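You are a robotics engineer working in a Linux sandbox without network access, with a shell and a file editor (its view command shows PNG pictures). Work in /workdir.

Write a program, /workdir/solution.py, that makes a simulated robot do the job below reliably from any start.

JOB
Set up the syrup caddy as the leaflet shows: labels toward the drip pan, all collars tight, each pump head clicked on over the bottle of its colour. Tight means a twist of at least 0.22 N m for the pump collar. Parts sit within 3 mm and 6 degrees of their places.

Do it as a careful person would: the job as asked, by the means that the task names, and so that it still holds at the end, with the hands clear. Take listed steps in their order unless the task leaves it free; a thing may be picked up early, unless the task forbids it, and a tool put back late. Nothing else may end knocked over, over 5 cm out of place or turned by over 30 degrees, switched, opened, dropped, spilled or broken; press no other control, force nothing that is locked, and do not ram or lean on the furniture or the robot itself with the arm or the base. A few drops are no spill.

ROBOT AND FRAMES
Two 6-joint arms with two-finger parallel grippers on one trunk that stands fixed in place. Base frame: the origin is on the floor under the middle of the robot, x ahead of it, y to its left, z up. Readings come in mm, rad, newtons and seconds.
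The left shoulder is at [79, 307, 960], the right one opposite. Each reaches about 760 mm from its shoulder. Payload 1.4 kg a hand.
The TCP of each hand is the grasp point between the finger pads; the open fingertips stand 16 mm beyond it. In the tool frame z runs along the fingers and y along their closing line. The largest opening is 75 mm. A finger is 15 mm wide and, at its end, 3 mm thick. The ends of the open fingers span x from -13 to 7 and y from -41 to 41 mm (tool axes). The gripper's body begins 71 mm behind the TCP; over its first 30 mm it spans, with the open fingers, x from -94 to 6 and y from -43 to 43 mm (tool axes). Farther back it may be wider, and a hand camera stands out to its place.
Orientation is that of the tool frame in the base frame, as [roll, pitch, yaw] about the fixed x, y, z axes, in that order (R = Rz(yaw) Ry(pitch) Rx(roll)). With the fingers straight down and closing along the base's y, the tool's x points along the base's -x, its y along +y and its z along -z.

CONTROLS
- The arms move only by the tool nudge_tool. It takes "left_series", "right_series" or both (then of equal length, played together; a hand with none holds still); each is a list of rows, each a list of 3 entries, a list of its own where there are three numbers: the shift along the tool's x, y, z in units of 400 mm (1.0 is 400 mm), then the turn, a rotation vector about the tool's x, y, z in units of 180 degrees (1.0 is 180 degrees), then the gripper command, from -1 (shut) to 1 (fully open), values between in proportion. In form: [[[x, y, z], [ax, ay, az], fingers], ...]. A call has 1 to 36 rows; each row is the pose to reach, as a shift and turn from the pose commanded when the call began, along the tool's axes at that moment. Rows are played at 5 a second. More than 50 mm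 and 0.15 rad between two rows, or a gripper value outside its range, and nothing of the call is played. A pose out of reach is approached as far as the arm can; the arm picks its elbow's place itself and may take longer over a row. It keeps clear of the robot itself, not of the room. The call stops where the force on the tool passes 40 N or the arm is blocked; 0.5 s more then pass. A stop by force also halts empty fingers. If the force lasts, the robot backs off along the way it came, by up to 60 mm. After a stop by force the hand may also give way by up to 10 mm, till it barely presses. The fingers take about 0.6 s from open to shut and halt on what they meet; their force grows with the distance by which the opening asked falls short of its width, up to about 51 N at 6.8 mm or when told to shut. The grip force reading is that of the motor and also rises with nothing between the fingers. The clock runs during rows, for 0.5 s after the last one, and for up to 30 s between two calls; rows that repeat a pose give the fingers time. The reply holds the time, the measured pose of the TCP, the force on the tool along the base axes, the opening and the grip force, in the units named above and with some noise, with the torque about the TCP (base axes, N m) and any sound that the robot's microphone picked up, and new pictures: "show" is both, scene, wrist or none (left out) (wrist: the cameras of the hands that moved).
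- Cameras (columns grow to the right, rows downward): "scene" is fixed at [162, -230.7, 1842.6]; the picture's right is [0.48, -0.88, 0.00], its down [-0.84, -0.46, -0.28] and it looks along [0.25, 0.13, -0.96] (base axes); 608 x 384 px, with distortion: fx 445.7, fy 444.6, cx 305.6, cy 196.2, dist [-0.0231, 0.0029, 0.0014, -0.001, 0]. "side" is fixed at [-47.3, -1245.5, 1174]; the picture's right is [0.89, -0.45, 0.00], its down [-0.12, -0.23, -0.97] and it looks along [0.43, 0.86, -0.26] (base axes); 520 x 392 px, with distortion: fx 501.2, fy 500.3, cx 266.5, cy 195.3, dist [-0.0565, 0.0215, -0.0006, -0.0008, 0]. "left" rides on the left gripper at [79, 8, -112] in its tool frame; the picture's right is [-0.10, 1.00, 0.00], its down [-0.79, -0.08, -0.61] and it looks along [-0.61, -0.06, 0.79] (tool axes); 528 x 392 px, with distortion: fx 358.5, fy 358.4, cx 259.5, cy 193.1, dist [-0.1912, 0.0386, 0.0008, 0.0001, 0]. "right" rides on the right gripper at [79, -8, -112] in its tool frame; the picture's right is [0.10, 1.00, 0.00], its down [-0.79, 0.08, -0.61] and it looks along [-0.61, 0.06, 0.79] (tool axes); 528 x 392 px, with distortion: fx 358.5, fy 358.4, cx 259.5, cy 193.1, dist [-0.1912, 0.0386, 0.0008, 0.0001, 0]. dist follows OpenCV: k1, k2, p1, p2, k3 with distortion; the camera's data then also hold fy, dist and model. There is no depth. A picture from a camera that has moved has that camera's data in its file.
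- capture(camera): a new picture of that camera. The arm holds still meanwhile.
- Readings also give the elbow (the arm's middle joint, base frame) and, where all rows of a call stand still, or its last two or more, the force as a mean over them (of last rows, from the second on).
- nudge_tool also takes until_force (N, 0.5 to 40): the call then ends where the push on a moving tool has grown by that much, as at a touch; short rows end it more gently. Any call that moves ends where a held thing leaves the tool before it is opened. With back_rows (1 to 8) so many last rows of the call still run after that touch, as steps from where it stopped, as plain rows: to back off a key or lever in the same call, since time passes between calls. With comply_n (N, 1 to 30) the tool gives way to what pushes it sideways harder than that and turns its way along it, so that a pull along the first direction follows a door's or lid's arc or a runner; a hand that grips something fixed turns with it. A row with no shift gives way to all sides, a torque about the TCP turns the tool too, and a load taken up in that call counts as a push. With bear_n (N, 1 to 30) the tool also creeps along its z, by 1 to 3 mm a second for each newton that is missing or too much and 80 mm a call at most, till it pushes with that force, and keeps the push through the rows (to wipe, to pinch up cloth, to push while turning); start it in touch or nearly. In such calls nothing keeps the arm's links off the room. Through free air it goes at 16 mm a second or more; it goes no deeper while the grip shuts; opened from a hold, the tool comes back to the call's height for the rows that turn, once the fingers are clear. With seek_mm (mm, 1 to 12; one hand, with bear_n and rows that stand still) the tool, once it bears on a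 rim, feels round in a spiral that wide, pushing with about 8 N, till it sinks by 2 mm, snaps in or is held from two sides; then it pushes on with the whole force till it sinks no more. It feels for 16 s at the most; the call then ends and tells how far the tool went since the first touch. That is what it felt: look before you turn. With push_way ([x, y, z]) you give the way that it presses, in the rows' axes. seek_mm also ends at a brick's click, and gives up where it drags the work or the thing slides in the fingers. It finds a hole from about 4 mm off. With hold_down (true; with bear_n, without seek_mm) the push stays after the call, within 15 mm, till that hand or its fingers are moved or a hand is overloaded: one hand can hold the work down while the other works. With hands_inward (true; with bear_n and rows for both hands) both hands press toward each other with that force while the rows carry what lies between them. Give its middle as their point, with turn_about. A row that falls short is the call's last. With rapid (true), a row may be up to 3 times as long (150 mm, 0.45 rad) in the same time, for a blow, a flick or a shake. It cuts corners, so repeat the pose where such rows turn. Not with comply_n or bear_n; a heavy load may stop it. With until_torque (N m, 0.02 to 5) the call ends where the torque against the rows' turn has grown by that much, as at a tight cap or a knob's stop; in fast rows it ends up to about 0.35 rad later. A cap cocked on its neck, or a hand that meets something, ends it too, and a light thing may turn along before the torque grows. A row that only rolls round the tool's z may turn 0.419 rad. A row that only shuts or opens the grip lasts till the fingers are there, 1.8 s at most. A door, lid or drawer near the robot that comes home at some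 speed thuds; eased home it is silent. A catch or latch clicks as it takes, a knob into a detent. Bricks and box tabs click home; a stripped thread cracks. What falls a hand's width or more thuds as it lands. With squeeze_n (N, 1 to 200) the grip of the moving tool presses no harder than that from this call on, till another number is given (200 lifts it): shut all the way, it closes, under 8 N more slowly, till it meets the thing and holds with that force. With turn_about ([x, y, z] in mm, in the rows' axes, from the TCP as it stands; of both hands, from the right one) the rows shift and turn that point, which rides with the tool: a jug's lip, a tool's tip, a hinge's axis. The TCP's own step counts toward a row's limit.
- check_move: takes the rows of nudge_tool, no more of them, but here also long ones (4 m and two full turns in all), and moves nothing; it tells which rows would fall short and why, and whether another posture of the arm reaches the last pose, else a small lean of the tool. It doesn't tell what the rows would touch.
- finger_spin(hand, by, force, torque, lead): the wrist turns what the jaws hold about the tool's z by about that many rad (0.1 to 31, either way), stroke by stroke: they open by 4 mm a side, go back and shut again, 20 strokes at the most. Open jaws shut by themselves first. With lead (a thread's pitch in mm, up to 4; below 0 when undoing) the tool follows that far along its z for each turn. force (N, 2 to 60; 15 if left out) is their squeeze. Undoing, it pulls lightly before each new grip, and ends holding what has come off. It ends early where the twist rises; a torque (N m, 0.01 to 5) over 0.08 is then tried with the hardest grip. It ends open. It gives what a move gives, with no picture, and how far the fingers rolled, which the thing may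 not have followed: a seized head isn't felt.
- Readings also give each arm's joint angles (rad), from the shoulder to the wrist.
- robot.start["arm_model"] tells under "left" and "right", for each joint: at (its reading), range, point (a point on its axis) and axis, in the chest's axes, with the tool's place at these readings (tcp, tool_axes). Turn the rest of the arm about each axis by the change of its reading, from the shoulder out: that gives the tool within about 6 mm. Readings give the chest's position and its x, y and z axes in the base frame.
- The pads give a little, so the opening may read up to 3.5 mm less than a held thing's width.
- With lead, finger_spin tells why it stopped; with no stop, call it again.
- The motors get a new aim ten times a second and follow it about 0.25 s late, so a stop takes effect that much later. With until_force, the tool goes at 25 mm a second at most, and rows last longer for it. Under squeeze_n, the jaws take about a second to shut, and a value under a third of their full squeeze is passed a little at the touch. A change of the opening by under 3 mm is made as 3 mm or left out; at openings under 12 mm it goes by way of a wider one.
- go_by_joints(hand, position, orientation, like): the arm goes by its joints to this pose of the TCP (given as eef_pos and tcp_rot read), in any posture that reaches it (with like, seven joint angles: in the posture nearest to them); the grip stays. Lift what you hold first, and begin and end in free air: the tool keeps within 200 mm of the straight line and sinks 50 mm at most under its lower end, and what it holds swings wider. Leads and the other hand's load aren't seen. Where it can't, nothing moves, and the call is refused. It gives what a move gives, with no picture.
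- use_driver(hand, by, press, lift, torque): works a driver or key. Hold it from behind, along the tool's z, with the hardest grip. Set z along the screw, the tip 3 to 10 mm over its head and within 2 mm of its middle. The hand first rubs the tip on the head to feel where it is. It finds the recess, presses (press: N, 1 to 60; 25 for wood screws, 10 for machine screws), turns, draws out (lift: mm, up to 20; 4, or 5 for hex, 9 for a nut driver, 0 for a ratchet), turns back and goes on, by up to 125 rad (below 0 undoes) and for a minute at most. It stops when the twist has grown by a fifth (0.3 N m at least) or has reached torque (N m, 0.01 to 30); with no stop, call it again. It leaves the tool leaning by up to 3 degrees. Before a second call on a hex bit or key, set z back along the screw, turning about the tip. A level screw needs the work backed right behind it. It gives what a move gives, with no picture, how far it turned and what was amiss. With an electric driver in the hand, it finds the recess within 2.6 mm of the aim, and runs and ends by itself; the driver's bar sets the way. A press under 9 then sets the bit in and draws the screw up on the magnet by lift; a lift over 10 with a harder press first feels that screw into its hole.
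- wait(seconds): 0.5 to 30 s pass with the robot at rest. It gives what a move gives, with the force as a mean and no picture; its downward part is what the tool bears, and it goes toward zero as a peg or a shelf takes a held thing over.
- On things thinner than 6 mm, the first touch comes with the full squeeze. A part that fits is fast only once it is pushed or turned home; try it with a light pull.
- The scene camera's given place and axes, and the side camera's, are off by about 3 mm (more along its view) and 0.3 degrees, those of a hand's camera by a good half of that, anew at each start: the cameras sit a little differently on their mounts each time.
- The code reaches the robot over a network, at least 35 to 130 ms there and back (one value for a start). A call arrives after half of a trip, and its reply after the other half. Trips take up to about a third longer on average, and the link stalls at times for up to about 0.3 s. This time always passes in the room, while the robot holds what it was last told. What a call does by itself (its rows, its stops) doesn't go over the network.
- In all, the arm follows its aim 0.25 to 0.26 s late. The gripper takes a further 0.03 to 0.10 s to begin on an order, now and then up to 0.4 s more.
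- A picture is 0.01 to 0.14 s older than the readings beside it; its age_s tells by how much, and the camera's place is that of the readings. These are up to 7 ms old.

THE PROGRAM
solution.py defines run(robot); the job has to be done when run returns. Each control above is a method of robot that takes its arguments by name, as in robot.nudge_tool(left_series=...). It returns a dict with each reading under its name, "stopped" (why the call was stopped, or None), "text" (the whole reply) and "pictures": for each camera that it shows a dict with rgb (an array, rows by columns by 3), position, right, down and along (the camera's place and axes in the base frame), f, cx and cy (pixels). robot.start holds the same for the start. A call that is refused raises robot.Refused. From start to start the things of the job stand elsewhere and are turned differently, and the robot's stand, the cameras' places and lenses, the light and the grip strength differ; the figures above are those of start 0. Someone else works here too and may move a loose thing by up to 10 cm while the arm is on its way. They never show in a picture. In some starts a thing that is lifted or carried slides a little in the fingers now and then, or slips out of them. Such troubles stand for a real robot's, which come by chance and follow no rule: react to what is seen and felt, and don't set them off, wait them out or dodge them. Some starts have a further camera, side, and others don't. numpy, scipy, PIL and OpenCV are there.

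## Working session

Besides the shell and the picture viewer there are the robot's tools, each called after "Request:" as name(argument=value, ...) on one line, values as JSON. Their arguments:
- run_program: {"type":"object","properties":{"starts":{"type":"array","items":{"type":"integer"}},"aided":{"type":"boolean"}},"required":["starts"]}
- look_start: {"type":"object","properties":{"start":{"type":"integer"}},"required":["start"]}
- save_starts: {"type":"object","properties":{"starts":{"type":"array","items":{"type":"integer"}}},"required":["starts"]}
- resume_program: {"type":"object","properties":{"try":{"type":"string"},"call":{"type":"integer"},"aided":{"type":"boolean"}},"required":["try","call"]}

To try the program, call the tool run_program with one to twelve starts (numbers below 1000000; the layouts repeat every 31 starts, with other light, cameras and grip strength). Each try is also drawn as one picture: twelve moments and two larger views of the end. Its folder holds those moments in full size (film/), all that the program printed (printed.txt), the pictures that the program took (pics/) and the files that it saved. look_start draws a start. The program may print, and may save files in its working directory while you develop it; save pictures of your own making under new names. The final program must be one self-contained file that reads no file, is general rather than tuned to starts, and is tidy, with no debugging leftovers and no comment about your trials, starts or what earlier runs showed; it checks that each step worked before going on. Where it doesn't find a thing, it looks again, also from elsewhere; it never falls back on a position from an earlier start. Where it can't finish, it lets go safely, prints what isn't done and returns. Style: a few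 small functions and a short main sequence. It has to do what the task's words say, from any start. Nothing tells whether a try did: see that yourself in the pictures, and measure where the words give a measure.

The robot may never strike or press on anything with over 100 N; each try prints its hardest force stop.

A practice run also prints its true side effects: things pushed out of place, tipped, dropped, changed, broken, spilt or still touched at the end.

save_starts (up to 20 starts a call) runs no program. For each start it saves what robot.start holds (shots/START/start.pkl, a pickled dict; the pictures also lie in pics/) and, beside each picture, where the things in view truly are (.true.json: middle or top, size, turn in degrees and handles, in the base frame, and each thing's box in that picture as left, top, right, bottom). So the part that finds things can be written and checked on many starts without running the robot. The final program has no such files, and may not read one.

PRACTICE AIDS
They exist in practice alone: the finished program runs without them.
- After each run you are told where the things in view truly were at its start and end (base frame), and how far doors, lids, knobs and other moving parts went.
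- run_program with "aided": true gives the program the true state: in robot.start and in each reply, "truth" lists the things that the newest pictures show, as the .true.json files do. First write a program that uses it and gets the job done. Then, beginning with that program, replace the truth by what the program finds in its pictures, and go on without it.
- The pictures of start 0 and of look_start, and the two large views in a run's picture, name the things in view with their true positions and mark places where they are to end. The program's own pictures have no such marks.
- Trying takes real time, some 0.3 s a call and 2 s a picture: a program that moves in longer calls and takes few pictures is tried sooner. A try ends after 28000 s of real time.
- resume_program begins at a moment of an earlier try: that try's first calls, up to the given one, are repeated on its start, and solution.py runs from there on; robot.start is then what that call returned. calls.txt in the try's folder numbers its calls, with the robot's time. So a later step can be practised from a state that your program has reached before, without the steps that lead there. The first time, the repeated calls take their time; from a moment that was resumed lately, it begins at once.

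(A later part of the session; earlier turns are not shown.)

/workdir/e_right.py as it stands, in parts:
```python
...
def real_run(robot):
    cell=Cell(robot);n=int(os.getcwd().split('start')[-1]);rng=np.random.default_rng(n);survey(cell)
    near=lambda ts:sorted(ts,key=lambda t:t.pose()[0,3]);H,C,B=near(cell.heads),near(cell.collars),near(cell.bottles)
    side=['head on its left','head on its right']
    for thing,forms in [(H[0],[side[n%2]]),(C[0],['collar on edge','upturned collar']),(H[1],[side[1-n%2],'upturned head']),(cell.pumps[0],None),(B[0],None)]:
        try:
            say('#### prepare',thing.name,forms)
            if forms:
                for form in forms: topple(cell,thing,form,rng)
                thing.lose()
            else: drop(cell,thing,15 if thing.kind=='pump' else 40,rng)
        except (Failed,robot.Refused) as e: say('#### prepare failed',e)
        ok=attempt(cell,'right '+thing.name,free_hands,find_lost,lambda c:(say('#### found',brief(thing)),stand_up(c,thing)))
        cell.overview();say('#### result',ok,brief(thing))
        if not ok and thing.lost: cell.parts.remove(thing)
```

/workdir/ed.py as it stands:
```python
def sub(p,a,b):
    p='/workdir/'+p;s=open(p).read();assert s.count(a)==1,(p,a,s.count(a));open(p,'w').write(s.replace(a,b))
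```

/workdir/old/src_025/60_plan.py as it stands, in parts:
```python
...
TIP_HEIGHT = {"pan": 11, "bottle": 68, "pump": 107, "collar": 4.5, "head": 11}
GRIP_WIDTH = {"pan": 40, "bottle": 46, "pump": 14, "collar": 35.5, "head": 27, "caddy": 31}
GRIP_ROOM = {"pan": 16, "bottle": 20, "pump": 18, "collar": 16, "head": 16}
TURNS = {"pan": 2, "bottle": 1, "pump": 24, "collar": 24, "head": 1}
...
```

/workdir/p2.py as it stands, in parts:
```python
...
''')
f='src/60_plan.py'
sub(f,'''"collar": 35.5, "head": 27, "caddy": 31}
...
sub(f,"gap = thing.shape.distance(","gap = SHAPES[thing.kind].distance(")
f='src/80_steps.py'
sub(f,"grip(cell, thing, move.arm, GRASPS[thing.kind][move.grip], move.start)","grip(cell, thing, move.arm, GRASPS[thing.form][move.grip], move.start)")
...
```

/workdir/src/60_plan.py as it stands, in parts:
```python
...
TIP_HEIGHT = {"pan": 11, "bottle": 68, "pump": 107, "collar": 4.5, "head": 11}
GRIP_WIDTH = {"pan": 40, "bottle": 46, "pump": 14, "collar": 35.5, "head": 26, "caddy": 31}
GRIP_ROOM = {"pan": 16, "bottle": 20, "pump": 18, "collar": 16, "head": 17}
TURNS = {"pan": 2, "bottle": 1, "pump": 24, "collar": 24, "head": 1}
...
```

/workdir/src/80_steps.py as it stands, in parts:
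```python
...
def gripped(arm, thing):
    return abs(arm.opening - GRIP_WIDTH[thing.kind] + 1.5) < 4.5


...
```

Request:
run_program(starts=[310,311,312,313], aided=true)

```text
start 310: the program crashed; ended at 555 s after 254 calls; force stops 0; side effects: none; picture: runs/028_start310/film.png
truly, at the start (base frame, mm): syrup caddy middle [529.0, -218.0, 761.0], turned -92.0 degrees; yellow syrup bottle middle [502.0, -42.0, 803.0], turned 173.0 degrees; syrup pump middle [479.0, -461.0, 819.0], turned -79.0 degrees; red syrup bottle middle [548.0, 140.0, 803.0], turned 167.0 degrees; syrup pump middle [538.0, -449.0, 819.0], turned -79.0 degrees; blue syrup bottle middle [589.0, 34.0, 803.0], turned 38.0 degrees; syrup pump middle [597.0, -438.0, 819.0], turned -79.0 degrees; steel drip pan middle [333.0, -394.0, 749.0], turned 99.0 degrees; pump collar middle [404.0, 84.0, 748.0], turned -157.0 degrees; yellow pump head middle [475.0, 151.0, 752.0], turned -18.0 degrees; pump collar middle [370.0, -253.0, 748.0], turned 165.0 degrees; red pump head middle [435.0, -38.0, 752.0], turned -11.0 degrees; pump collar middle [408.0, -181.0, 748.0], turned -61.0 degrees; blue pump head middle [367.0, 3.0, 752.0], turned -20.0 degrees; white welcome box right back ear middle [385.0, 476.0, 741.0], turned to 0.0 degrees (shut 90.0, open 0.0); white welcome box right lid wing middle [394.0, 362.0, 741.0], turned to 0.0 degrees (shut 90.0, open 0.0)
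truly, at the end (base frame, mm): syrup caddy middle [529.0, -218.0, 761.0], turned -92.0 degrees; yellow syrup bottle middle [502.0, -42.0, 803.0], turned 173.0 degrees; syrup pump middle [479.0, -461.0, 819.0], turned -79.0 degrees; red syrup bottle middle [548.0, 140.0, 803.0], turned 167.0 degrees; syrup pump middle [538.0, -449.0, 819.0], turned -79.0 degrees; blue syrup bottle middle [589.0, 34.0, 803.0], turned 38.0 degrees; syrup pump middle [597.0, -438.0, 819.0], turned -79.0 degrees; steel drip pan middle [333.0, -394.0, 749.0], turned 99.0 degrees; pump collar middle [404.0, 84.0, 748.0], turned -157.0 degrees; yellow pump head middle [475.0, 151.0, 752.0], turned -18.0 degrees; pump collar middle [404.0, -118.0, 748.0], turned -150.0 degrees; red pump head middle [340.0, 167.0, 752.0], turned 54.0 degrees; pump collar middle [408.0, -181.0, 748.0], turned -61.0 degrees; blue pump head middle [337.0, -136.0, 752.0], turned -29.0 degrees; white welcome box right back ear middle [385.0, 476.0, 741.0], turned to 0.0 degrees (shut 90.0, open 0.0); white welcome box right side middle [385.0, 592.0, 741.0], turned to 0.0 degrees (shut 90.0, open 0.0)
truly, parts that move: white welcome box right back ear turns from 90 (shut) to 0 (open) degrees: 0 at the start, 0 to 0 on the way, 0 at the end; white welcome box right lid wing turns from 90 (shut) to 0 (open) degrees: 0 at the start, 0 to 0 on the way, 0 at the end; white welcome box right side turns from 90 (shut) to 0 (open) degrees: 0 at the start, 0 to 0 on the way, 0 at the end; white welcome box lid flap turns from 90 (shut) to 0 (open) degrees: 0 at the start, 0 to 0 on the way, 0 at the end
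Traceback (most recent call last):
  File "solution.py", line 2159, in run
    else: real_run(SPY[0])
          ~~~~~~~~^^^^^^^^
  File "solution.py", line 2192, in real_run
    else: drop(cell,thing,15 if thing.kind=='pump' else 40,rng)
          ~~~~^^^^^^^^^^^^^^^^^^^^^^^^^^^^^^^^^^^^^^^^^^^^^^^^^
  File "solution.py", line 2180, in drop
    pick(cell,thing,Move(0,arm,hold.grip,hold.pose,None,False))
    ~~~~^^^^^^^^^^^^^^^^^^^^^^^^^^^^^^^^^^^^^^^^^^^^^^^^^^^^^^^
  File "solution.py", line 2101, in g
    if before: before(*a,**k)
               ~~~~~~^^^^^^^^
  File "solution.py", line 2138, in <lambda>
    hook('pick',lambda c,t,m:say('pick',t.name,m.arm.side,'tilt',round(np.degrees(tilt_of(m.start@GRASPS[t.form][m.grip]))),'cost',m.cost,'to',m.end[:3,3].round()),lambda r,c,t,m:say('  picked w',m.arm.opening))
                                                                                                                                               ~~~~~^^^^^^
TypeError: 'NoneType' object is not subscriptable

start 311: the program crashed; ended at 497 s after 233 calls; force stops 0; side effects: none; picture: runs/028_start311/film.png
truly, at the start (base frame, mm): syrup caddy middle [574.0, -161.0, 761.0], turned 103.0 degrees; yellow syrup bottle middle [514.0, 44.0, 803.0], turned 72.0 degrees; syrup pump middle [495.0, -345.0, 819.0], turned -93.0 degrees; red syrup bottle middle [464.0, 253.0, 803.0], turned 87.0 degrees; syrup pump middle [555.0, -348.0, 819.0], turned -93.0 degrees; blue syrup bottle middle [592.0, 85.0, 803.0], turned 35.0 degrees; syrup pump middle [615.0, -351.0, 819.0], turned -93.0 degrees; steel drip pan middle [441.0, -161.0, 749.0], turned -86.0 degrees; pump collar middle [367.0, 228.0, 748.0], turned 95.0 degrees; yellow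 pump head middle [455.0, 112.0, 752.0], turned 68.0 degrees; pump collar middle [596.0, 240.0, 748.0], turned 157.0 degrees; red pump head middle [385.0, 145.0, 752.0], turned 21.0 degrees; pump collar middle [365.0, -149.0, 748.0], turned -165.0 degrees; blue pump head middle [373.0, 341.0, 752.0], turned -71.0 degrees; white welcome box right lid wing middle [444.0, 462.0, 741.0], turned to 0.0 degrees (shut 90.0, open 0.0); white welcome box right back ear middle [435.0, 576.0, 741.0], turned to 0.0 degrees (shut 90.0, open 0.0)
truly, at the end (base frame, mm): syrup caddy middle [574.0, -161.0, 761.0], turned 103.0 degrees; yellow syrup bottle middle [514.0, 44.0, 803.0], turned 72.0 degrees; syrup pump middle [495.0, -345.0, 819.0], turned -93.0 degrees; red syrup bottle middle [464.0, 253.0, 803.0], turned 87.0 degrees; syrup pump middle [555.0, -348.0, 819.0], turned -93.0 degrees; blue syrup bottle middle [592.0, 85.0, 803.0], turned 35.0 degrees; syrup pump middle [615.0, -351.0, 819.0], turned -93.0 degrees; steel drip pan middle [441.0, -161.0, 749.0], turned -86.0 degrees; pump collar middle [367.0, 228.0, 748.0], turned 95.0 degrees; yellow pump head middle [455.0, 112.0, 752.0], turned 68.0 degrees; pump collar middle [596.0, 240.0, 748.0], turned 157.0 degrees; red pump head middle [385.0, 145.0, 752.0], turned 21.0 degrees; pump collar middle [418.0, 83.0, 748.0], turned -44.0 degrees; blue pump head middle [399.0, -314.0, 752.0], turned 96.0 degrees; white welcome box right lid wing middle [444.0, 462.0, 741.0], turned to 0.0 degrees (shut 90.0, open 0.0); white welcome box right back ear middle [435.0, 576.0, 741.0], turned to 0.0 degrees (shut 90.0, open 0.0)
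truly, parts that move: white welcome box right lid wing turns from 90 (shut) to 0 (open) degrees: 0 at the start, 0 to 0 on the way, 0 at the end; white welcome box right back ear turns from 90 (shut) to 0 (open) degrees: 0 at the start, 0 to 0 on the way, 0 at the end; white welcome box lid flap turns from 90 (shut) to 0 (open) degrees: 0 at the start, 0 to 0 on the way, 0 at the end
Traceback (most recent call last):
  File "solution.py", line 2159, in run
    else: real_run(SPY[0])
          ~~~~~~~~^^^^^^^^
  File "solution.py", line 2192, in real_run
    else: drop(cell,thing,15 if thing.kind=='pump' else 40,rng)
          ~~~~^^^^^^^^^^^^^^^^^^^^^^^^^^^^^^^^^^^^^^^^^^^^^^^^^
  File "solution.py", line 2180, in drop
    pick(cell,thing,Move(0,arm,hold.grip,hold.pose,None,False))
    ~~~~^^^^^^^^^^^^^^^^^^^^^^^^^^^^^^^^^^^^^^^^^^^^^^^^^^^^^^^
  File "solution.py", line 2101, in g
    if before: before(*a,**k)
               ~~~~~~^^^^^^^^
  File "solution.py", line 2138, in <lambda>
    hook('pick',lambda c,t,m:say('pick',t.name,m.arm.side,'tilt',round(np.degrees(tilt_of(m.start@GRASPS[t.form][m.grip]))),'cost',m.cost,'to',m.end[:3,3].round()),lambda r,c,t,m:say('  picked w',m.arm.opening))
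                                                                                                                                               ~~~~~^^^^^^
TypeError: 'NoneType' object is not subscriptable

start 312: the program crashed; ended at 341 s after 146 calls; force stops 0; side effects: none; picture: runs/028_start312/film.png
truly, at the start (base frame, mm): syrup caddy middle [544.0, -139.0, 761.0], turned -87.0 degrees; yellow syrup bottle middle [586.0, 64.0, 803.0], turned -144.0 degrees; syrup pump middle [409.0, -343.0, 819.0], turned -105.0 degrees; red syrup bottle middle [541.0, 153.0, 803.0], turned -41.0 degrees; syrup pump middle [466.0, -359.0, 819.0], turned -105.0 degrees; blue syrup bottle middle [343.0, 218.0, 803.0], turned 108.0 degrees; syrup pump middle [524.0, -374.0, 819.0], turned -105.0 degrees; steel drip pan middle [375.0, -152.0, 749.0], turned -121.0 degrees; pump collar middle [482.0, 256.0, 748.0], turned 78.0 degrees; yellow pump head middle [522.0, 327.0, 752.0], turned -174.0 degrees; pump collar middle [433.0, 84.0, 748.0], turned 116.0 degrees; red pump head middle [611.0, 240.0, 752.0], turned -156.0 degrees; pump collar middle [427.0, 7.0, 748.0], turned 93.0 degrees; blue pump head middle [435.0, 172.0, 752.0], turned 80.0 degrees; pump rack middle [466.0, -359.0, 796.0], turned -15.0 degrees; white welcome box lid flap middle [495.0, 359.0, 741.0], turned to 0.0 degrees (shut 90.0, open 0.0)
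truly, at the end (base frame, mm): syrup caddy middle [544.0, -139.0, 761.0], turned -87.0 degrees; yellow syrup bottle middle [586.0, 64.0, 803.0], turned -144.0 degrees; syrup pump middle [409.0, -343.0, 819.0], turned -105.0 degrees; red syrup bottle middle [541.0, 153.0, 803.0], turned -41.0 degrees; syrup pump middle [466.0, -359.0, 819.0], turned -105.0 degrees; blue syrup bottle middle [343.0, 218.0, 803.0], turned 108.0 degrees; syrup pump middle [524.0, -374.0, 819.0], turned -105.0 degrees; steel drip pan middle [375.0, -152.0, 749.0], turned -121.0 degrees; pump collar middle [482.0, 256.0, 748.0], turned 78.0 degrees; yellow pump head middle [522.0, 327.0, 752.0], turned -174.0 degrees; pump collar middle [433.0, 84.0, 748.0], turned 116.0 degrees; red pump head middle [611.0, 240.0, 752.0], turned -156.0 degrees; pump collar middle [496.0, 50.0, 748.0], turned -4.0 degrees; blue pump head middle [330.0, -307.0, 752.0], turned 90.0 degrees; white welcome box right lid wing middle [394.0, 462.0, 741.0], turned to 0.0 degrees (shut 90.0, open 0.0); white welcome box right back ear middle [385.0, 576.0, 741.0], turned to 0.0 degrees (shut 90.0, open 0.0)
truly, parts that move: white welcome box lid flap turns from 90 (shut) to 0 (open) degrees: 0 at the start, 0 to 0 on the way, 0 at the end; white welcome box right lid wing turns from 90 (shut) to 0 (open) degrees: 0 at the start, 0 to 0 on the way, 0 at the end; white welcome box right back ear turns from 90 (shut) to 0 (open) degrees: 0 at the start, 0 to 0 on the way, 0 at the end
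Traceback (most recent call last):
  File "solution.py", line 2159, in run
    else: real_run(SPY[0])
          ~~~~~~~~^^^^^^^^
  File "solution.py", line 2192, in real_run
    else: drop(cell,thing,15 if thing.kind=='pump' else 40,rng)
          ~~~~^^^^^^^^^^^^^^^^^^^^^^^^^^^^^^^^^^^^^^^^^^^^^^^^^
  File "solution.py", line 2180, in drop
    pick(cell,thing,Move(0,arm,hold.grip,hold.pose,None,False))
    ~~~~^^^^^^^^^^^^^^^^^^^^^^^^^^^^^^^^^^^^^^^^^^^^^^^^^^^^^^^
  File "solution.py", line 2101, in g
    if before: before(*a,**k)
               ~~~~~~^^^^^^^^
  File "solution.py", line 2138, in <lambda>
    hook('pick',lambda c,t,m:say('pick',t.name,m.arm.side,'tilt',round(np.degrees(tilt_of(m.start@GRASPS[t.form][m.grip]))),'cost',m.cost,'to',m.end[:3,3].round()),lambda r,c,t,m:say('  picked w',m.arm.opening))
                                                                                                                                               ~~~~~^^^^^^
TypeError: 'NoneType' object is not subscriptable

start 313: the program crashed; ended at 339 s after 149 calls; force stops 0; side effects: none; picture: runs/028_start313/film.png
truly, at the start (base frame, mm): syrup caddy middle [531.0, -17.0, 761.0], turned -75.0 degrees; yellow syrup bottle middle [343.0, 162.0, 803.0], turned -67.0 degrees; syrup pump middle [481.0, -229.0, 819.0], turned -90.0 degrees; red syrup bottle middle [523.0, 437.0, 803.0], turned -7.0 degrees; syrup pump middle [541.0, -229.0, 819.0], turned -90.0 degrees; blue syrup bottle middle [549.0, 260.0, 803.0], turned -68.0 degrees; syrup pump middle [601.0, -229.0, 819.0], turned -90.0 degrees; steel drip pan middle [386.0, -141.0, 749.0], turned -90.0 degrees; pump collar middle [351.0, 52.0, 748.0], turned 116.0 degrees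; yellow pump head middle [342.0, 468.0, 752.0], turned -91.0 degrees; pump collar middle [547.0, 342.0, 748.0], turned 31.0 degrees; red pump head middle [343.0, 265.0, 752.0], turned -102.0 degrees; pump collar middle [413.0, 220.0, 748.0], turned 165.0 degrees; blue pump head middle [608.0, 442.0, 752.0], turned -26.0 degrees; pump rack middle [541.0, -229.0, 796.0], turned 0.0 degrees; white welcome box lid flap middle [495.0, 509.0, 741.0], turned to 0.0 degrees (shut 90.0, open 0.0)
truly, at the end (base frame, mm): syrup caddy middle [531.0, -17.0, 761.0], turned -75.0 degrees; yellow syrup bottle middle [343.0, 162.0, 803.0], turned -67.0 degrees; syrup pump middle [481.0, -229.0, 819.0], turned -90.0 degrees; red syrup bottle middle [523.0, 437.0, 803.0], turned -7.0 degrees; syrup pump middle [541.0, -229.0, 819.0], turned -90.0 degrees; blue syrup bottle middle [549.0, 260.0, 803.0], turned -68.0 degrees; syrup pump middle [601.0, -229.0, 819.0], turned -90.0 degrees; steel drip pan middle [386.0, -141.0, 749.0], turned -90.0 degrees; pump collar middle [326.0, -194.0, 748.0], turned -117.0 degrees; yellow pump head middle [405.0, 343.0, 752.0], turned 86.0 degrees; pump collar middle [547.0, 342.0, 748.0], turned 31.0 degrees; red pump head middle [343.0, 265.0, 752.0], turned -102.0 degrees; pump collar middle [413.0, 220.0, 748.0], turned 165.0 degrees; blue pump head middle [608.0, 442.0, 752.0], turned -26.0 degrees; white welcome box right lid wing middle [395.0, 612.0, 741.0], turned to 0.0 degrees (shut 90.0, open 0.0); white welcome box lid flap middle [495.0, 509.0, 741.0], turned to 0.0 degrees (shut 90.0, open 0.0)
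truly, parts that move: white welcome box lid flap turns from 90 (shut) to 0 (open) degrees: 0 at the start, 0 to 0 on the way, 0 at the end; white welcome box right lid wing turns from 90 (shut) to 0 (open) degrees: 0 at the start, 0 to 0 on the way, 0 at the end
Traceback (most recent call last):
  File "solution.py", line 2159, in run
    else: real_run(SPY[0])
          ~~~~~~~~^^^^^^^^
  File "solution.py", line 2192, in real_run
    else: drop(cell,thing,15 if thing.kind=='pump' else 40,rng)
          ~~~~^^^^^^^^^^^^^^^^^^^^^^^^^^^^^^^^^^^^^^^^^^^^^^^^^
  File "solution.py", line 2180, in drop
    pick(cell,thing,Move(0,arm,hold.grip,hold.pose,None,False))
    ~~~~^^^^^^^^^^^^^^^^^^^^^^^^^^^^^^^^^^^^^^^^^^^^^^^^^^^^^^^
  File "solution.py", line 2101, in g
    if before: before(*a,**k)
               ~~~~~~^^^^^^^^
  File "solution.py", line 2138, in <lambda>
    hook('pick',lambda c,t,m:say('pick',t.name,m.arm.side,'tilt',round(np.degrees(tilt_of(m.start@GRASPS[t.form][m.grip]))),'cost',m.cost,'to',m.end[:3,3].round()),lambda r,c,t,m:say('  picked w',m.arm.opening))
                                                                                                                                               ~~~~~^^^^^^
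TypeError: 'NoneType' object is not subscriptable
```

```bash
cd /workdir && cp old/solution_025.py solution.py && sed -i 's/Move(0,arm,hold.grip,hold.pose,None,False)/Move(0,arm,hold.grip,hold.pose,best[1],False)/' e_right.py && for n in 310 311 312 313; do echo "-- $n"; grep "####\|XX\|!!\|\] pick \|picked" runs/028_start$n/say.txt | sed 's/^\[\([0-9]*\) [0-9]*s\]/\1/; s/#### //; s/ cost .*//; s/ true.*tilt\([0-9]*\) e-t/ tilt\1 /; s/ dyaw.*//; s/pick [a-z]* *\(head\|collar\) \(.\)[a-z]* tilt /P\2/; s/^[0-9]*   picked //' | tr '\n' ';' | sed 's/;\([0-9]* prepare [^f]\)/\n\1/g'; echo; done | cut -c1-620
```

```text
-- 310
12 prepare blue head ['head on its left'];12 Pr38;w 25.70;35 found blue head<head on its left> q=0.74 tilt83 [-3.2 -0.1  0.3];35 Pr45;w 25.50;54 result True blue head q=0.82 tilt0 [-5.  -0.2  0.5]
54 prepare collar ['collar on edge', 'upturned collar'];54 Pl48;w 34.30;70 Pr52;w 34.50;93 found collar<upturned collar> q=0.91 tilt180 [-4.4 -0.6 -0.3];93 Pr38;w 34.50;109 Pl42;w 34.50;127 result True collar q=0.80 tilt0 [-4.  -1.2 -0.3]
127 prepare red head ['head on its right', 'upturned head'];127 Pr38;w 25.50;146 Pr38;w 25.50;161 Pr23;w 21.10;177 Pl51;w 20.70;200 found red head<upturned head> q=0.76 tilt180 [-3.8 -0.7 -0.4];200 Pl46;w 20.90;216 Pr2;w 20.90;233 Pl45;w 25.50;254 result True red head q=0.74 tilt0 [-3.9  1.   0.5]
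254 prepare pump None;    hook('pick',lambda c,t,m:say('pick',t.name,m.arm.side,'tilt',round(np.degrees(tilt_of(m.start@GRASPS[t.form][m.grip]))),'cost',m.cost,'to',m.end[:3,3].round()),lambda r,c,t,m:say('  picked w',m.arm.opening));
-- 311
12 prepare red head ['head on its right'];12 XX cannot topple;12 prepare failed cannot topple;12 found red head q=0.80 tilt0 [-1.6  2.4  0.5];14 result True red head q=0.80 tilt0 [-1.6  2.4  0.5]
14 prepare collar ['collar on edge', 'upturned collar'];14 Pr38;w 33.60;31 Pr29;w 33.40;47 Pl52;w 34.40;70 found collar<upturned collar> q=0.71 tilt180 [ 1.5  3.3 -0.4];70 Pl38;w 34.60;88 Pr0;w 34.60;106 Pl52;w 34.60;125 result True collar q=0.79 tilt0 [ 1.2  2.1 -0.2]
125 prepare blue head ['head on its left', 'upturned head'];125 Pl38;w 25.60;141 Pr2;w 20.60;158 Pl51;w 21.00;180 found blue head<upturned head> q=0.77 tilt180 [ 2.   1.9 -0.5];180 Pl46;w 21.00;196 Pl27;w 20.60;214 Pr45;w 25.40;233 result True blue head q=0.84 tilt0 [-1.5  1.1  0.5]
233 prepare pump None;    hook('pick',lambda c,t,m:say('pick',t.name,m.arm.side,'tilt',round(np.degrees(tilt_of(m.start@GRASPS[t.form][m.grip]))),'cost',m.cost,'to',m.end[:3,3].round()),lambda r,c,t,m:say('  picked w',m.arm.opening));
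-- 312
12 prepare blue head ['head on its left'];12 Pl38;w 25.40;29 Pl38;w 25.70;49 found blue head<head on its left> q=0.73 tilt83 [2.3 4.  0.3];49 Pr45;w 25.40;67 result True blue head q=0.81 tilt0 [6.7 3.3 0.5]
67 prepare collar ['collar on edge', 'upturned collar'];67 Pl38;w 34.30;84 Pr25;w 34.60;101 Pl52;104 XX the collar does not show where it was;104 prepare failed the collar does not show where it was;110 found collar<collar on edge> q=0.63 tilt90 [5.4 2.4 0.5];110 Pr25;w 34.60;126 Pl42;w 34.60;145 result True collar q=0.88 tilt0 [ 3.8  4.7 -0.3]
145 prepare yellow head ['head on its right', 'upturned head'];145 XX cannot topple;145 prepare failed cannot topple;145 found yellow head q=- tilt0 [0.2 5.4 0.5];146 result True yellow head q=- tilt0 [0.2 5.4 0.5]
146 prepare pump None;    hook('pick',lambda c,t,m:say('pick',t.name,m.arm.side,'tilt',round(np.degrees(tilt_of(m.start@GRASPS[t.form][m.grip]))),'cost',m.cost,'to',m.end[:3,3].round()),lambda r,c,t,m:say('  picked w',m.arm.opening));
-- 313
12 prepare yellow head ['head on its right'];12 Pl38;w 25.60;35 found yellow head<head on its right> q=0.73 tilt83 [-4.7  1.6  0.2];35 Pl45;w 25.50;55 result True yellow head q=0.78 tilt0 [-9.5  1.3  0.5]
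55 prepare collar ['collar on edge', 'upturned collar'];55 Pl38;w 33.00;72 Pr42;w 34.60;95 found collar<upturned collar> q=0.69 tilt180 [-4.3 -0.1 -0.2];95 Pr38;w 34.00;112 Pl15;w 33.60;129 Pr52;w 34.40;148 result True collar q=0.75 tilt0 [-3.6 -0.9 -0.2]
148 prepare red head ['head on its left', 'upturned head'];148 XX cannot topple;148 prepare failed cannot topple;148 found red head q=- tilt0 [-8.5 -0.6  0.8];149 result True red head q=- tilt0 [-8.5 -0.6  0.8]
149 prepare pump None;    hook('pick',lambda c,t,m:say('pick',t.name,m.arm.side,'tilt',round(np.degrees(tilt_of(m.start@GRASPS[t.form][m.grip]))),'cost',m.cost,'to',m.end[:3,3].round()),lambda r,c,t,m:say('  picked w',m.arm.opening));
```

```bash
cd /workdir && python3 - <<'E'
from ed import sub
sub('src/60_plan.py','"head": 26, "caddy"','"head": 27, "caddy"')
sub('src/60_plan.py','"collar": 16, "head": 17}','"collar": 16, "head": 16}')
sub('src/80_steps.py',"return abs(arm.opening - GRIP_WIDTH[thing.kind] + 1.5) < 4.5","return -7.5 < arm.opening - GRIP_WIDTH[thing.kind] < 3")
sub('e_right.py',"[(H[0],[side[n%2]]),(C[0],['collar on edge','upturned collar']),(H[1],[side[1-n%2],'upturned head']),(cell.pumps[0],None),(B[0],None)]","[(cell.pumps[0],None),(B[0],None),(cell.pumps[1],None),(B[1],None)]")
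E
grep -A14 "^\[84 " runs/028_start312/say.txt | cut -c1-170 | tail -16; cat src/*.py dbg.py dbg_run.py e_right.py > solution.py && python3 -m py_compile solution.py && echo built
```

```text
[84 190s]   look collar<collar on edge> q=0.68 true[ 433 -171  757] z733 yaw-120 tilt90 e-t[5.9 4.3 0.5] | caddy 0.61
[84 190s] pick collar right tilt 25 cost 5.83 to [340. -37. 758.]
[88 209s]   look collar<collar on edge> q=0.68 true[ 433 -171  757] z733 yaw-120 tilt90 e-t[5.9 4.6 0.5] | caddy 0.68
[90 212s]   look collar<collar on edge> q=0.65 true[ 433 -171  757] z733 yaw-120 tilt90 e-t[6.  4.5 0.5] | caddy 0.67
[91 214s]   reached miss [-0.8 -1.1 -0.7]
[93 217s]   picked w 34.60
[95 222s]   look collar q=0.67 true[335 -47 778] z753 yaw2 tilt94 e-t[ 5.1  3.6 -0.4] | caddy None
[97 226s]    f [-0.  -0.  -1.5]  tip[337.6 -47.  755.5] lag[ 2.8  0.3 -8.1] F[-2.6, -2.6, 5.2] M[0.07, 0.01, 0.0] w34.3
[101 230s]   look collar<collar on edge> q=0.73 true[332 -49 757] z733 yaw0 tilt90 e-t[5.3 2.  0.5] | caddy None
[101 230s] pick collar left tilt 52 cost 3.39 to [420. 235. 756.]
[104 244s]   look collar<collar on edge> q=- true[332 -49 757] z733 yaw0 tilt90 e-t[5.3 2.  0.5] | caddy 0.58
[104 244s] XX the collar does not show where it was
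[104 244s] #### prepare failed the collar does not show where it was
[104 244s] == right collar real 262 cpu 56
[107 254s]   find collar None [(1.31, 336, -46), (0.7, 324, -306)] was None None
[107 254s]   find collar on edge None [(1.18, 336, -48), (1.14, 337, -48)] was None None
built
```

Request:
run_program(starts=[314,315,316,317], aided=true)

```text
start 314: the program ran to its end; ended at 327 s after 183 calls; force stops 0; side effects: none; picture: runs/029_start314/film.png
truly, at the start (base frame, mm): syrup caddy middle [499.0, -119.0, 761.0], turned -101.0 degrees; yellow syrup bottle middle [409.0, 219.0, 803.0], turned -174.0 degrees; syrup pump middle [363.0, -379.0, 819.0], turned -82.0 degrees; red syrup bottle middle [547.0, 164.0, 803.0], turned -4.0 degrees; syrup pump middle [422.0, -370.0, 819.0], turned -82.0 degrees; blue syrup bottle middle [550.0, 321.0, 803.0], turned 85.0 degrees; syrup pump middle [482.0, -361.0, 819.0], turned -82.0 degrees; steel drip pan middle [316.0, -208.0, 749.0], turned 50.0 degrees; pump collar middle [349.0, 309.0, 748.0], turned -3.0 degrees; yellow pump head middle [304.0, 114.0, 752.0], turned -48.0 degrees; pump collar middle [301.0, 198.0, 748.0], turned 67.0 degrees; red pump head middle [417.0, 60.0, 752.0], turned 5.0 degrees; pump collar middle [341.0, -73.0, 748.0], turned -38.0 degrees; blue pump head middle [437.0, 291.0, 752.0], turned 17.0 degrees; pump rack middle [422.0, -370.0, 796.0], turned 8.0 degrees; white welcome box lid flap middle [445.0, 359.0, 741.0], turned to 0.0 degrees (shut 90.0, open 0.0)
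truly, at the end (base frame, mm): syrup caddy middle [499.0, -119.0, 761.0], turned -101.0 degrees; yellow syrup bottle middle [399.0, 179.0, 803.0], turned 150.0 degrees; syrup pump middle [364.0, -378.0, 819.0], turned -103.0 degrees; red syrup bottle middle [517.0, 183.0, 803.0], turned -2.0 degrees; syrup pump middle [424.0, -371.0, 819.0], turned 27.0 degrees; blue syrup bottle middle [550.0, 321.0, 803.0], turned 85.0 degrees; syrup pump middle [482.0, -362.0, 819.0], turned -82.0 degrees; steel drip pan middle [316.0, -208.0, 749.0], turned 50.0 degrees; pump collar middle [349.0, 309.0, 748.0], turned -3.0 degrees; yellow pump head middle [304.0, 114.0, 752.0], turned -48.0 degrees; pump collar middle [301.0, 198.0, 748.0], turned 67.0 degrees; red pump head middle [417.0, 60.0, 752.0], turned 5.0 degrees; pump collar middle [341.0, -73.0, 748.0], turned -38.0 degrees; blue pump head middle [437.0, 291.0, 752.0], turned 17.0 degrees; white welcome box right lid wing middle [344.0, 462.0, 741.0], turned to 0.0 degrees (shut 90.0, open 0.0); white welcome box right back ear middle [335.0, 576.0, 741.0], turned to 0.0 degrees (shut 90.0, open 0.0)
truly, parts that move: white welcome box lid flap turns from 90 (shut) to 0 (open) degrees: 0 at the start, 0 to 0 on the way, 0 at the end; white welcome box right lid wing turns from 90 (shut) to 0 (open) degrees: 0 at the start, 0 to 0 on the way, 0 at the end; white welcome box right back ear turns from 90 (shut) to 0 (open) degrees: 0 at the start, 0 to 0 on the way, 0 at the end; white welcome box lid turns from 90 (shut) to 0 (open) degrees: 0 at the start, 0 to 0 on the way, 0 at the end
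Trouble in the step 'right pump': stopped in row 9 (right hand): the held thing left the tool; the commanded pose is now the measured one

start 315: the program ran to its end; ended at 561 s after 283 calls; force stops 0; side effects: none; picture: runs/029_start315/film.png
truly, at the start (base frame, mm): syrup caddy middle [556.0, -90.0, 761.0], turned -100.0 degrees; yellow syrup bottle middle [591.0, 161.0, 803.0], turned -81.0 degrees; syrup pump middle [388.0, -291.0, 819.0], turned -100.0 degrees; red syrup bottle middle [590.0, 249.0, 803.0], turned 72.0 degrees; syrup pump middle [447.0, -301.0, 819.0], turned -100.0 degrees; blue syrup bottle middle [488.0, 216.0, 803.0], turned -104.0 degrees; syrup pump middle [506.0, -312.0, 819.0], turned -100.0 degrees; steel drip pan middle [367.0, -2.0, 749.0], turned 67.0 degrees; pump collar middle [484.0, 321.0, 748.0], turned -33.0 degrees; yellow pump head middle [381.0, 330.0, 752.0], turned 4.0 degrees; pump collar middle [391.0, 155.0, 748.0], turned 19.0 degrees; red pump head middle [482.0, 120.0, 752.0], turned 179.0 degrees; pump collar middle [387.0, -150.0, 748.0], turned 161.0 degrees; blue pump head middle [394.0, 246.0, 752.0], turned -69.0 degrees; white welcome box right lid wing middle [394.0, 512.0, 741.0], turned to 0.0 degrees (shut 90.0, open 0.0); white welcome box right back ear middle [385.0, 626.0, 741.0], turned to 0.0 degrees (shut 90.0, open 0.0)
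truly, at the end (base frame, mm): syrup caddy middle [556.0, -90.0, 761.0], turned -100.0 degrees; yellow syrup bottle middle [591.0, 161.0, 803.0], turned -81.0 degrees; syrup pump middle [387.0, -295.0, 819.0], turned -99.0 degrees; red syrup bottle middle [528.0, 249.0, 803.0], turned 82.0 degrees; syrup pump middle [486.0, -51.0, 768.0], turned -92.0 degrees; blue syrup bottle middle [452.0, 213.0, 803.0], turned -48.0 degrees; syrup pump middle [504.0, -315.0, 819.0], turned -96.0 degrees; steel drip pan middle [367.0, -2.0, 749.0], turned 67.0 degrees; pump collar middle [484.0, 321.0, 748.0], turned -33.0 degrees; yellow pump head middle [381.0, 330.0, 752.0], turned 4.0 degrees; pump collar middle [391.0, 155.0, 748.0], turned 19.0 degrees; red pump head middle [482.0, 120.0, 752.0], turned 179.0 degrees; pump collar middle [387.0, -150.0, 748.0], turned 161.0 degrees; blue pump head middle [394.0, 246.0, 752.0], turned -69.0 degrees; white welcome box right lid wing middle [394.0, 512.0, 741.0], turned to 0.0 degrees (shut 90.0, open 0.0); white welcome box right back ear middle [385.0, 626.0, 741.0], turned to 0.0 degrees (shut 90.0, open 0.0)
truly, parts that move: white welcome box right lid wing turns from 90 (shut) to 0 (open) degrees: 0 at the start, 0 to 0 on the way, 0 at the end; white welcome box right back ear turns from 90 (shut) to 0 (open) degrees: 0 at the start, 0 to 0 on the way, 0 at the end; white welcome box lid flap turns from 90 (shut) to 0 (open) degrees: 0 at the start, 0 to 0 on the way, 0 at the end
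Trouble in the step 'right pump': the pump is nowhere to be seen
Trouble in the step 'right pump': the pump is nowhere to be seen
Trouble in the step 'right pump': the pump is nowhere to be seen
Trouble in the step 'right pump': the pump is nowhere to be seen
Trouble in the step 'right pump': the pump is nowhere to be seen

start 316: the program ran to its end; ended at 716 s after 350 calls; force stops 0; side effects: none; picture: runs/029_start316/film.png
truly, at the start (base frame, mm): syrup caddy middle [514.0, -160.0, 761.0], turned -90.0 degrees; yellow syrup bottle middle [520.0, 53.0, 803.0], turned -72.0 degrees; syrup pump middle [377.0, -340.0, 819.0], turned -92.0 degrees; red syrup bottle middle [418.0, 216.0, 803.0], turned 56.0 degrees; syrup pump middle [437.0, -342.0, 819.0], turned -92.0 degrees; blue syrup bottle middle [320.0, 139.0, 803.0], turned 87.0 degrees; syrup pump middle [497.0, -345.0, 819.0], turned -92.0 degrees; steel drip pan middle [362.0, -113.0, 749.0], turned 66.0 degrees; pump collar middle [391.0, 293.0, 748.0], turned 0.0 degrees; yellow pump head middle [406.0, 72.0, 752.0], turned 25.0 degrees; pump collar middle [520.0, 179.0, 748.0], turned -177.0 degrees; red pump head middle [298.0, 53.0, 752.0], turned -73.0 degrees; pump collar middle [252.0, -110.0, 748.0], turned 123.0 degrees; blue pump head middle [322.0, 290.0, 752.0], turned 1.0 degrees; white welcome box right lid wing middle [344.0, 462.0, 741.0], turned to 0.0 degrees (shut 90.0, open 0.0); white welcome box right back ear middle [335.0, 576.0, 741.0], turned to 0.0 degrees (shut 90.0, open 0.0)
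truly, at the end (base frame, mm): syrup caddy middle [514.0, -160.0, 761.0], turned -90.0 degrees; yellow syrup bottle middle [520.0, 53.0, 803.0], turned -72.0 degrees; syrup pump middle [378.0, -339.0, 819.0], turned -58.0 degrees; red syrup bottle middle [327.0, 137.0, 803.0], turned 73.0 degrees; syrup pump middle [271.0, 173.0, 749.0], turned 102.0 degrees; blue syrup bottle middle [384.0, -253.0, 803.0], turned 31.0 degrees; syrup pump middle [496.0, -345.0, 819.0], turned -92.0 degrees; steel drip pan middle [362.0, -113.0, 749.0], turned 66.0 degrees; pump collar middle [391.0, 293.0, 748.0], turned 0.0 degrees; yellow pump head middle [314.0, -38.0, 752.0], turned 61.0 degrees; pump collar middle [520.0, 179.0, 748.0], turned -177.0 degrees; red pump head middle [373.0, 42.0, 752.0], turned -61.0 degrees; pump collar middle [252.0, -110.0, 748.0], turned 123.0 degrees; blue pump head middle [322.0, 290.0, 752.0], turned 1.0 degrees; white welcome box right lid wing middle [344.0, 462.0, 741.0], turned to 0.0 degrees (shut 90.0, open 0.0); white welcome box right back ear middle [335.0, 576.0, 741.0], turned to 0.0 degrees (shut 90.0, open 0.0)
truly, parts that move: white welcome box right lid wing turns from 90 (shut) to 0 (open) degrees: 0 at the start, 0 to 0 on the way, 0 at the end; white welcome box right back ear turns from 90 (shut) to 0 (open) degrees: 0 at the start, 0 to 0 on the way, 0 at the end; white welcome box lid flap turns from 90 (shut) to 0 (open) degrees: 0 at the start, 0 to 0 on the way, 0 at the end; white welcome box lid turns from 90 (shut) to 0 (open) degrees: 0 at the start, 0 to 0 on the way, 0 at the end
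Trouble in the step 'right blue bottle': the red bottle has moved
Trouble in the step 'right blue bottle': the red head has moved
Trouble in the step 'right pump': the pump is nowhere to be seen
Trouble in the step 'right pump': the pump is nowhere to be seen
Trouble in the step 'right pump': the pump is nowhere to be seen
Trouble in the step 'right pump': the pump is nowhere to be seen
Trouble in the step 'right pump': the pump is nowhere to be seen

start 317: the program ran to its end; ended at 590 s after 298 calls; force stops 0; side effects: none; picture: runs/029_start317/film.png
truly, at the start (base frame, mm): syrup caddy middle [545.0, -38.0, 761.0], turned -84.0 degrees; yellow syrup bottle middle [594.0, 185.0, 803.0], turned -123.0 degrees; syrup pump middle [420.0, -278.0, 819.0], turned -73.0 degrees; red syrup bottle middle [596.0, 280.0, 803.0], turned -117.0 degrees; syrup pump middle [478.0, -260.0, 819.0], turned -73.0 degrees; blue syrup bottle middle [391.0, 132.0, 803.0], turned 111.0 degrees; syrup pump middle [535.0, -243.0, 819.0], turned -73.0 degrees; steel drip pan middle [318.0, -17.0, 749.0], turned 95.0 degrees; pump collar middle [420.0, -39.0, 748.0], turned 90.0 degrees; yellow pump head middle [347.0, 214.0, 752.0], turned 123.0 degrees; pump collar middle [522.0, 139.0, 748.0], turned -80.0 degrees; red pump head middle [400.0, 339.0, 752.0], turned -146.0 degrees; pump collar middle [426.0, -98.0, 748.0], turned 84.0 degrees; blue pump head middle [426.0, 238.0, 752.0], turned -60.0 degrees; white welcome box right lid wing middle [394.0, 512.0, 741.0], turned to 0.0 degrees (shut 90.0, open 0.0); white welcome box right back ear middle [385.0, 626.0, 741.0], turned to 0.0 degrees (shut 90.0, open 0.0)
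truly, at the end (base frame, mm): syrup caddy middle [545.0, -38.0, 761.0], turned -84.0 degrees; yellow syrup bottle middle [497.0, 317.0, 803.0], turned -83.0 degrees; syrup pump middle [421.0, -278.0, 819.0], turned 126.0 degrees; red syrup bottle middle [596.0, 280.0, 803.0], turned -117.0 degrees; syrup pump middle [329.0, -172.0, 749.0], turned -83.0 degrees; blue syrup bottle middle [385.0, 120.0, 803.0], turned 150.0 degrees; syrup pump middle [535.0, -242.0, 819.0], turned -73.0 degrees; steel drip pan middle [318.0, -17.0, 749.0], turned 95.0 degrees; pump collar middle [420.0, -39.0, 748.0], turned 90.0 degrees; yellow pump head middle [347.0, 214.0, 752.0], turned 123.0 degrees; pump collar middle [522.0, 139.0, 748.0], turned -80.0 degrees; red pump head middle [400.0, 339.0, 752.0], turned -146.0 degrees; pump collar middle [426.0, -98.0, 748.0], turned 84.0 degrees; blue pump head middle [426.0, 238.0, 752.0], turned -60.0 degrees; white welcome box right lid wing middle [394.0, 512.0, 741.0], turned to 0.0 degrees (shut 90.0, open 0.0); white welcome box right back ear middle [385.0, 626.0, 741.0], turned to 0.0 degrees (shut 90.0, open 0.0)
truly, parts that move: white welcome box right lid wing turns from 90 (shut) to 0 (open) degrees: 0 at the start, 0 to 0 on the way, 0 at the end; white welcome box right back ear turns from 90 (shut) to 0 (open) degrees: 0 at the start, 0 to 0 on the way, 0 at the end; white welcome box lid flap turns from 90 (shut) to 0 (open) degrees: 0 at the start, 0 to 0 on the way, 0 at the end; white welcome box lid turns from 90 (shut) to 0 (open) degrees: 0 at the start, 0 to 0 on the way, 0 at the end
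Trouble in the step 'right pump': stopped in row 1 (right hand): the held thing left the tool; the commanded pose is now the measured one
Trouble in the step 'right pump': the pump is nowhere to be seen
Trouble in the step 'right pump': the pump is nowhere to be seen
Trouble in the step 'right pump': the pump is nowhere to be seen
Trouble in the step 'right pump': the pump is nowhere to be seen
Trouble in the step 'right pump': the pump is nowhere to be seen
```

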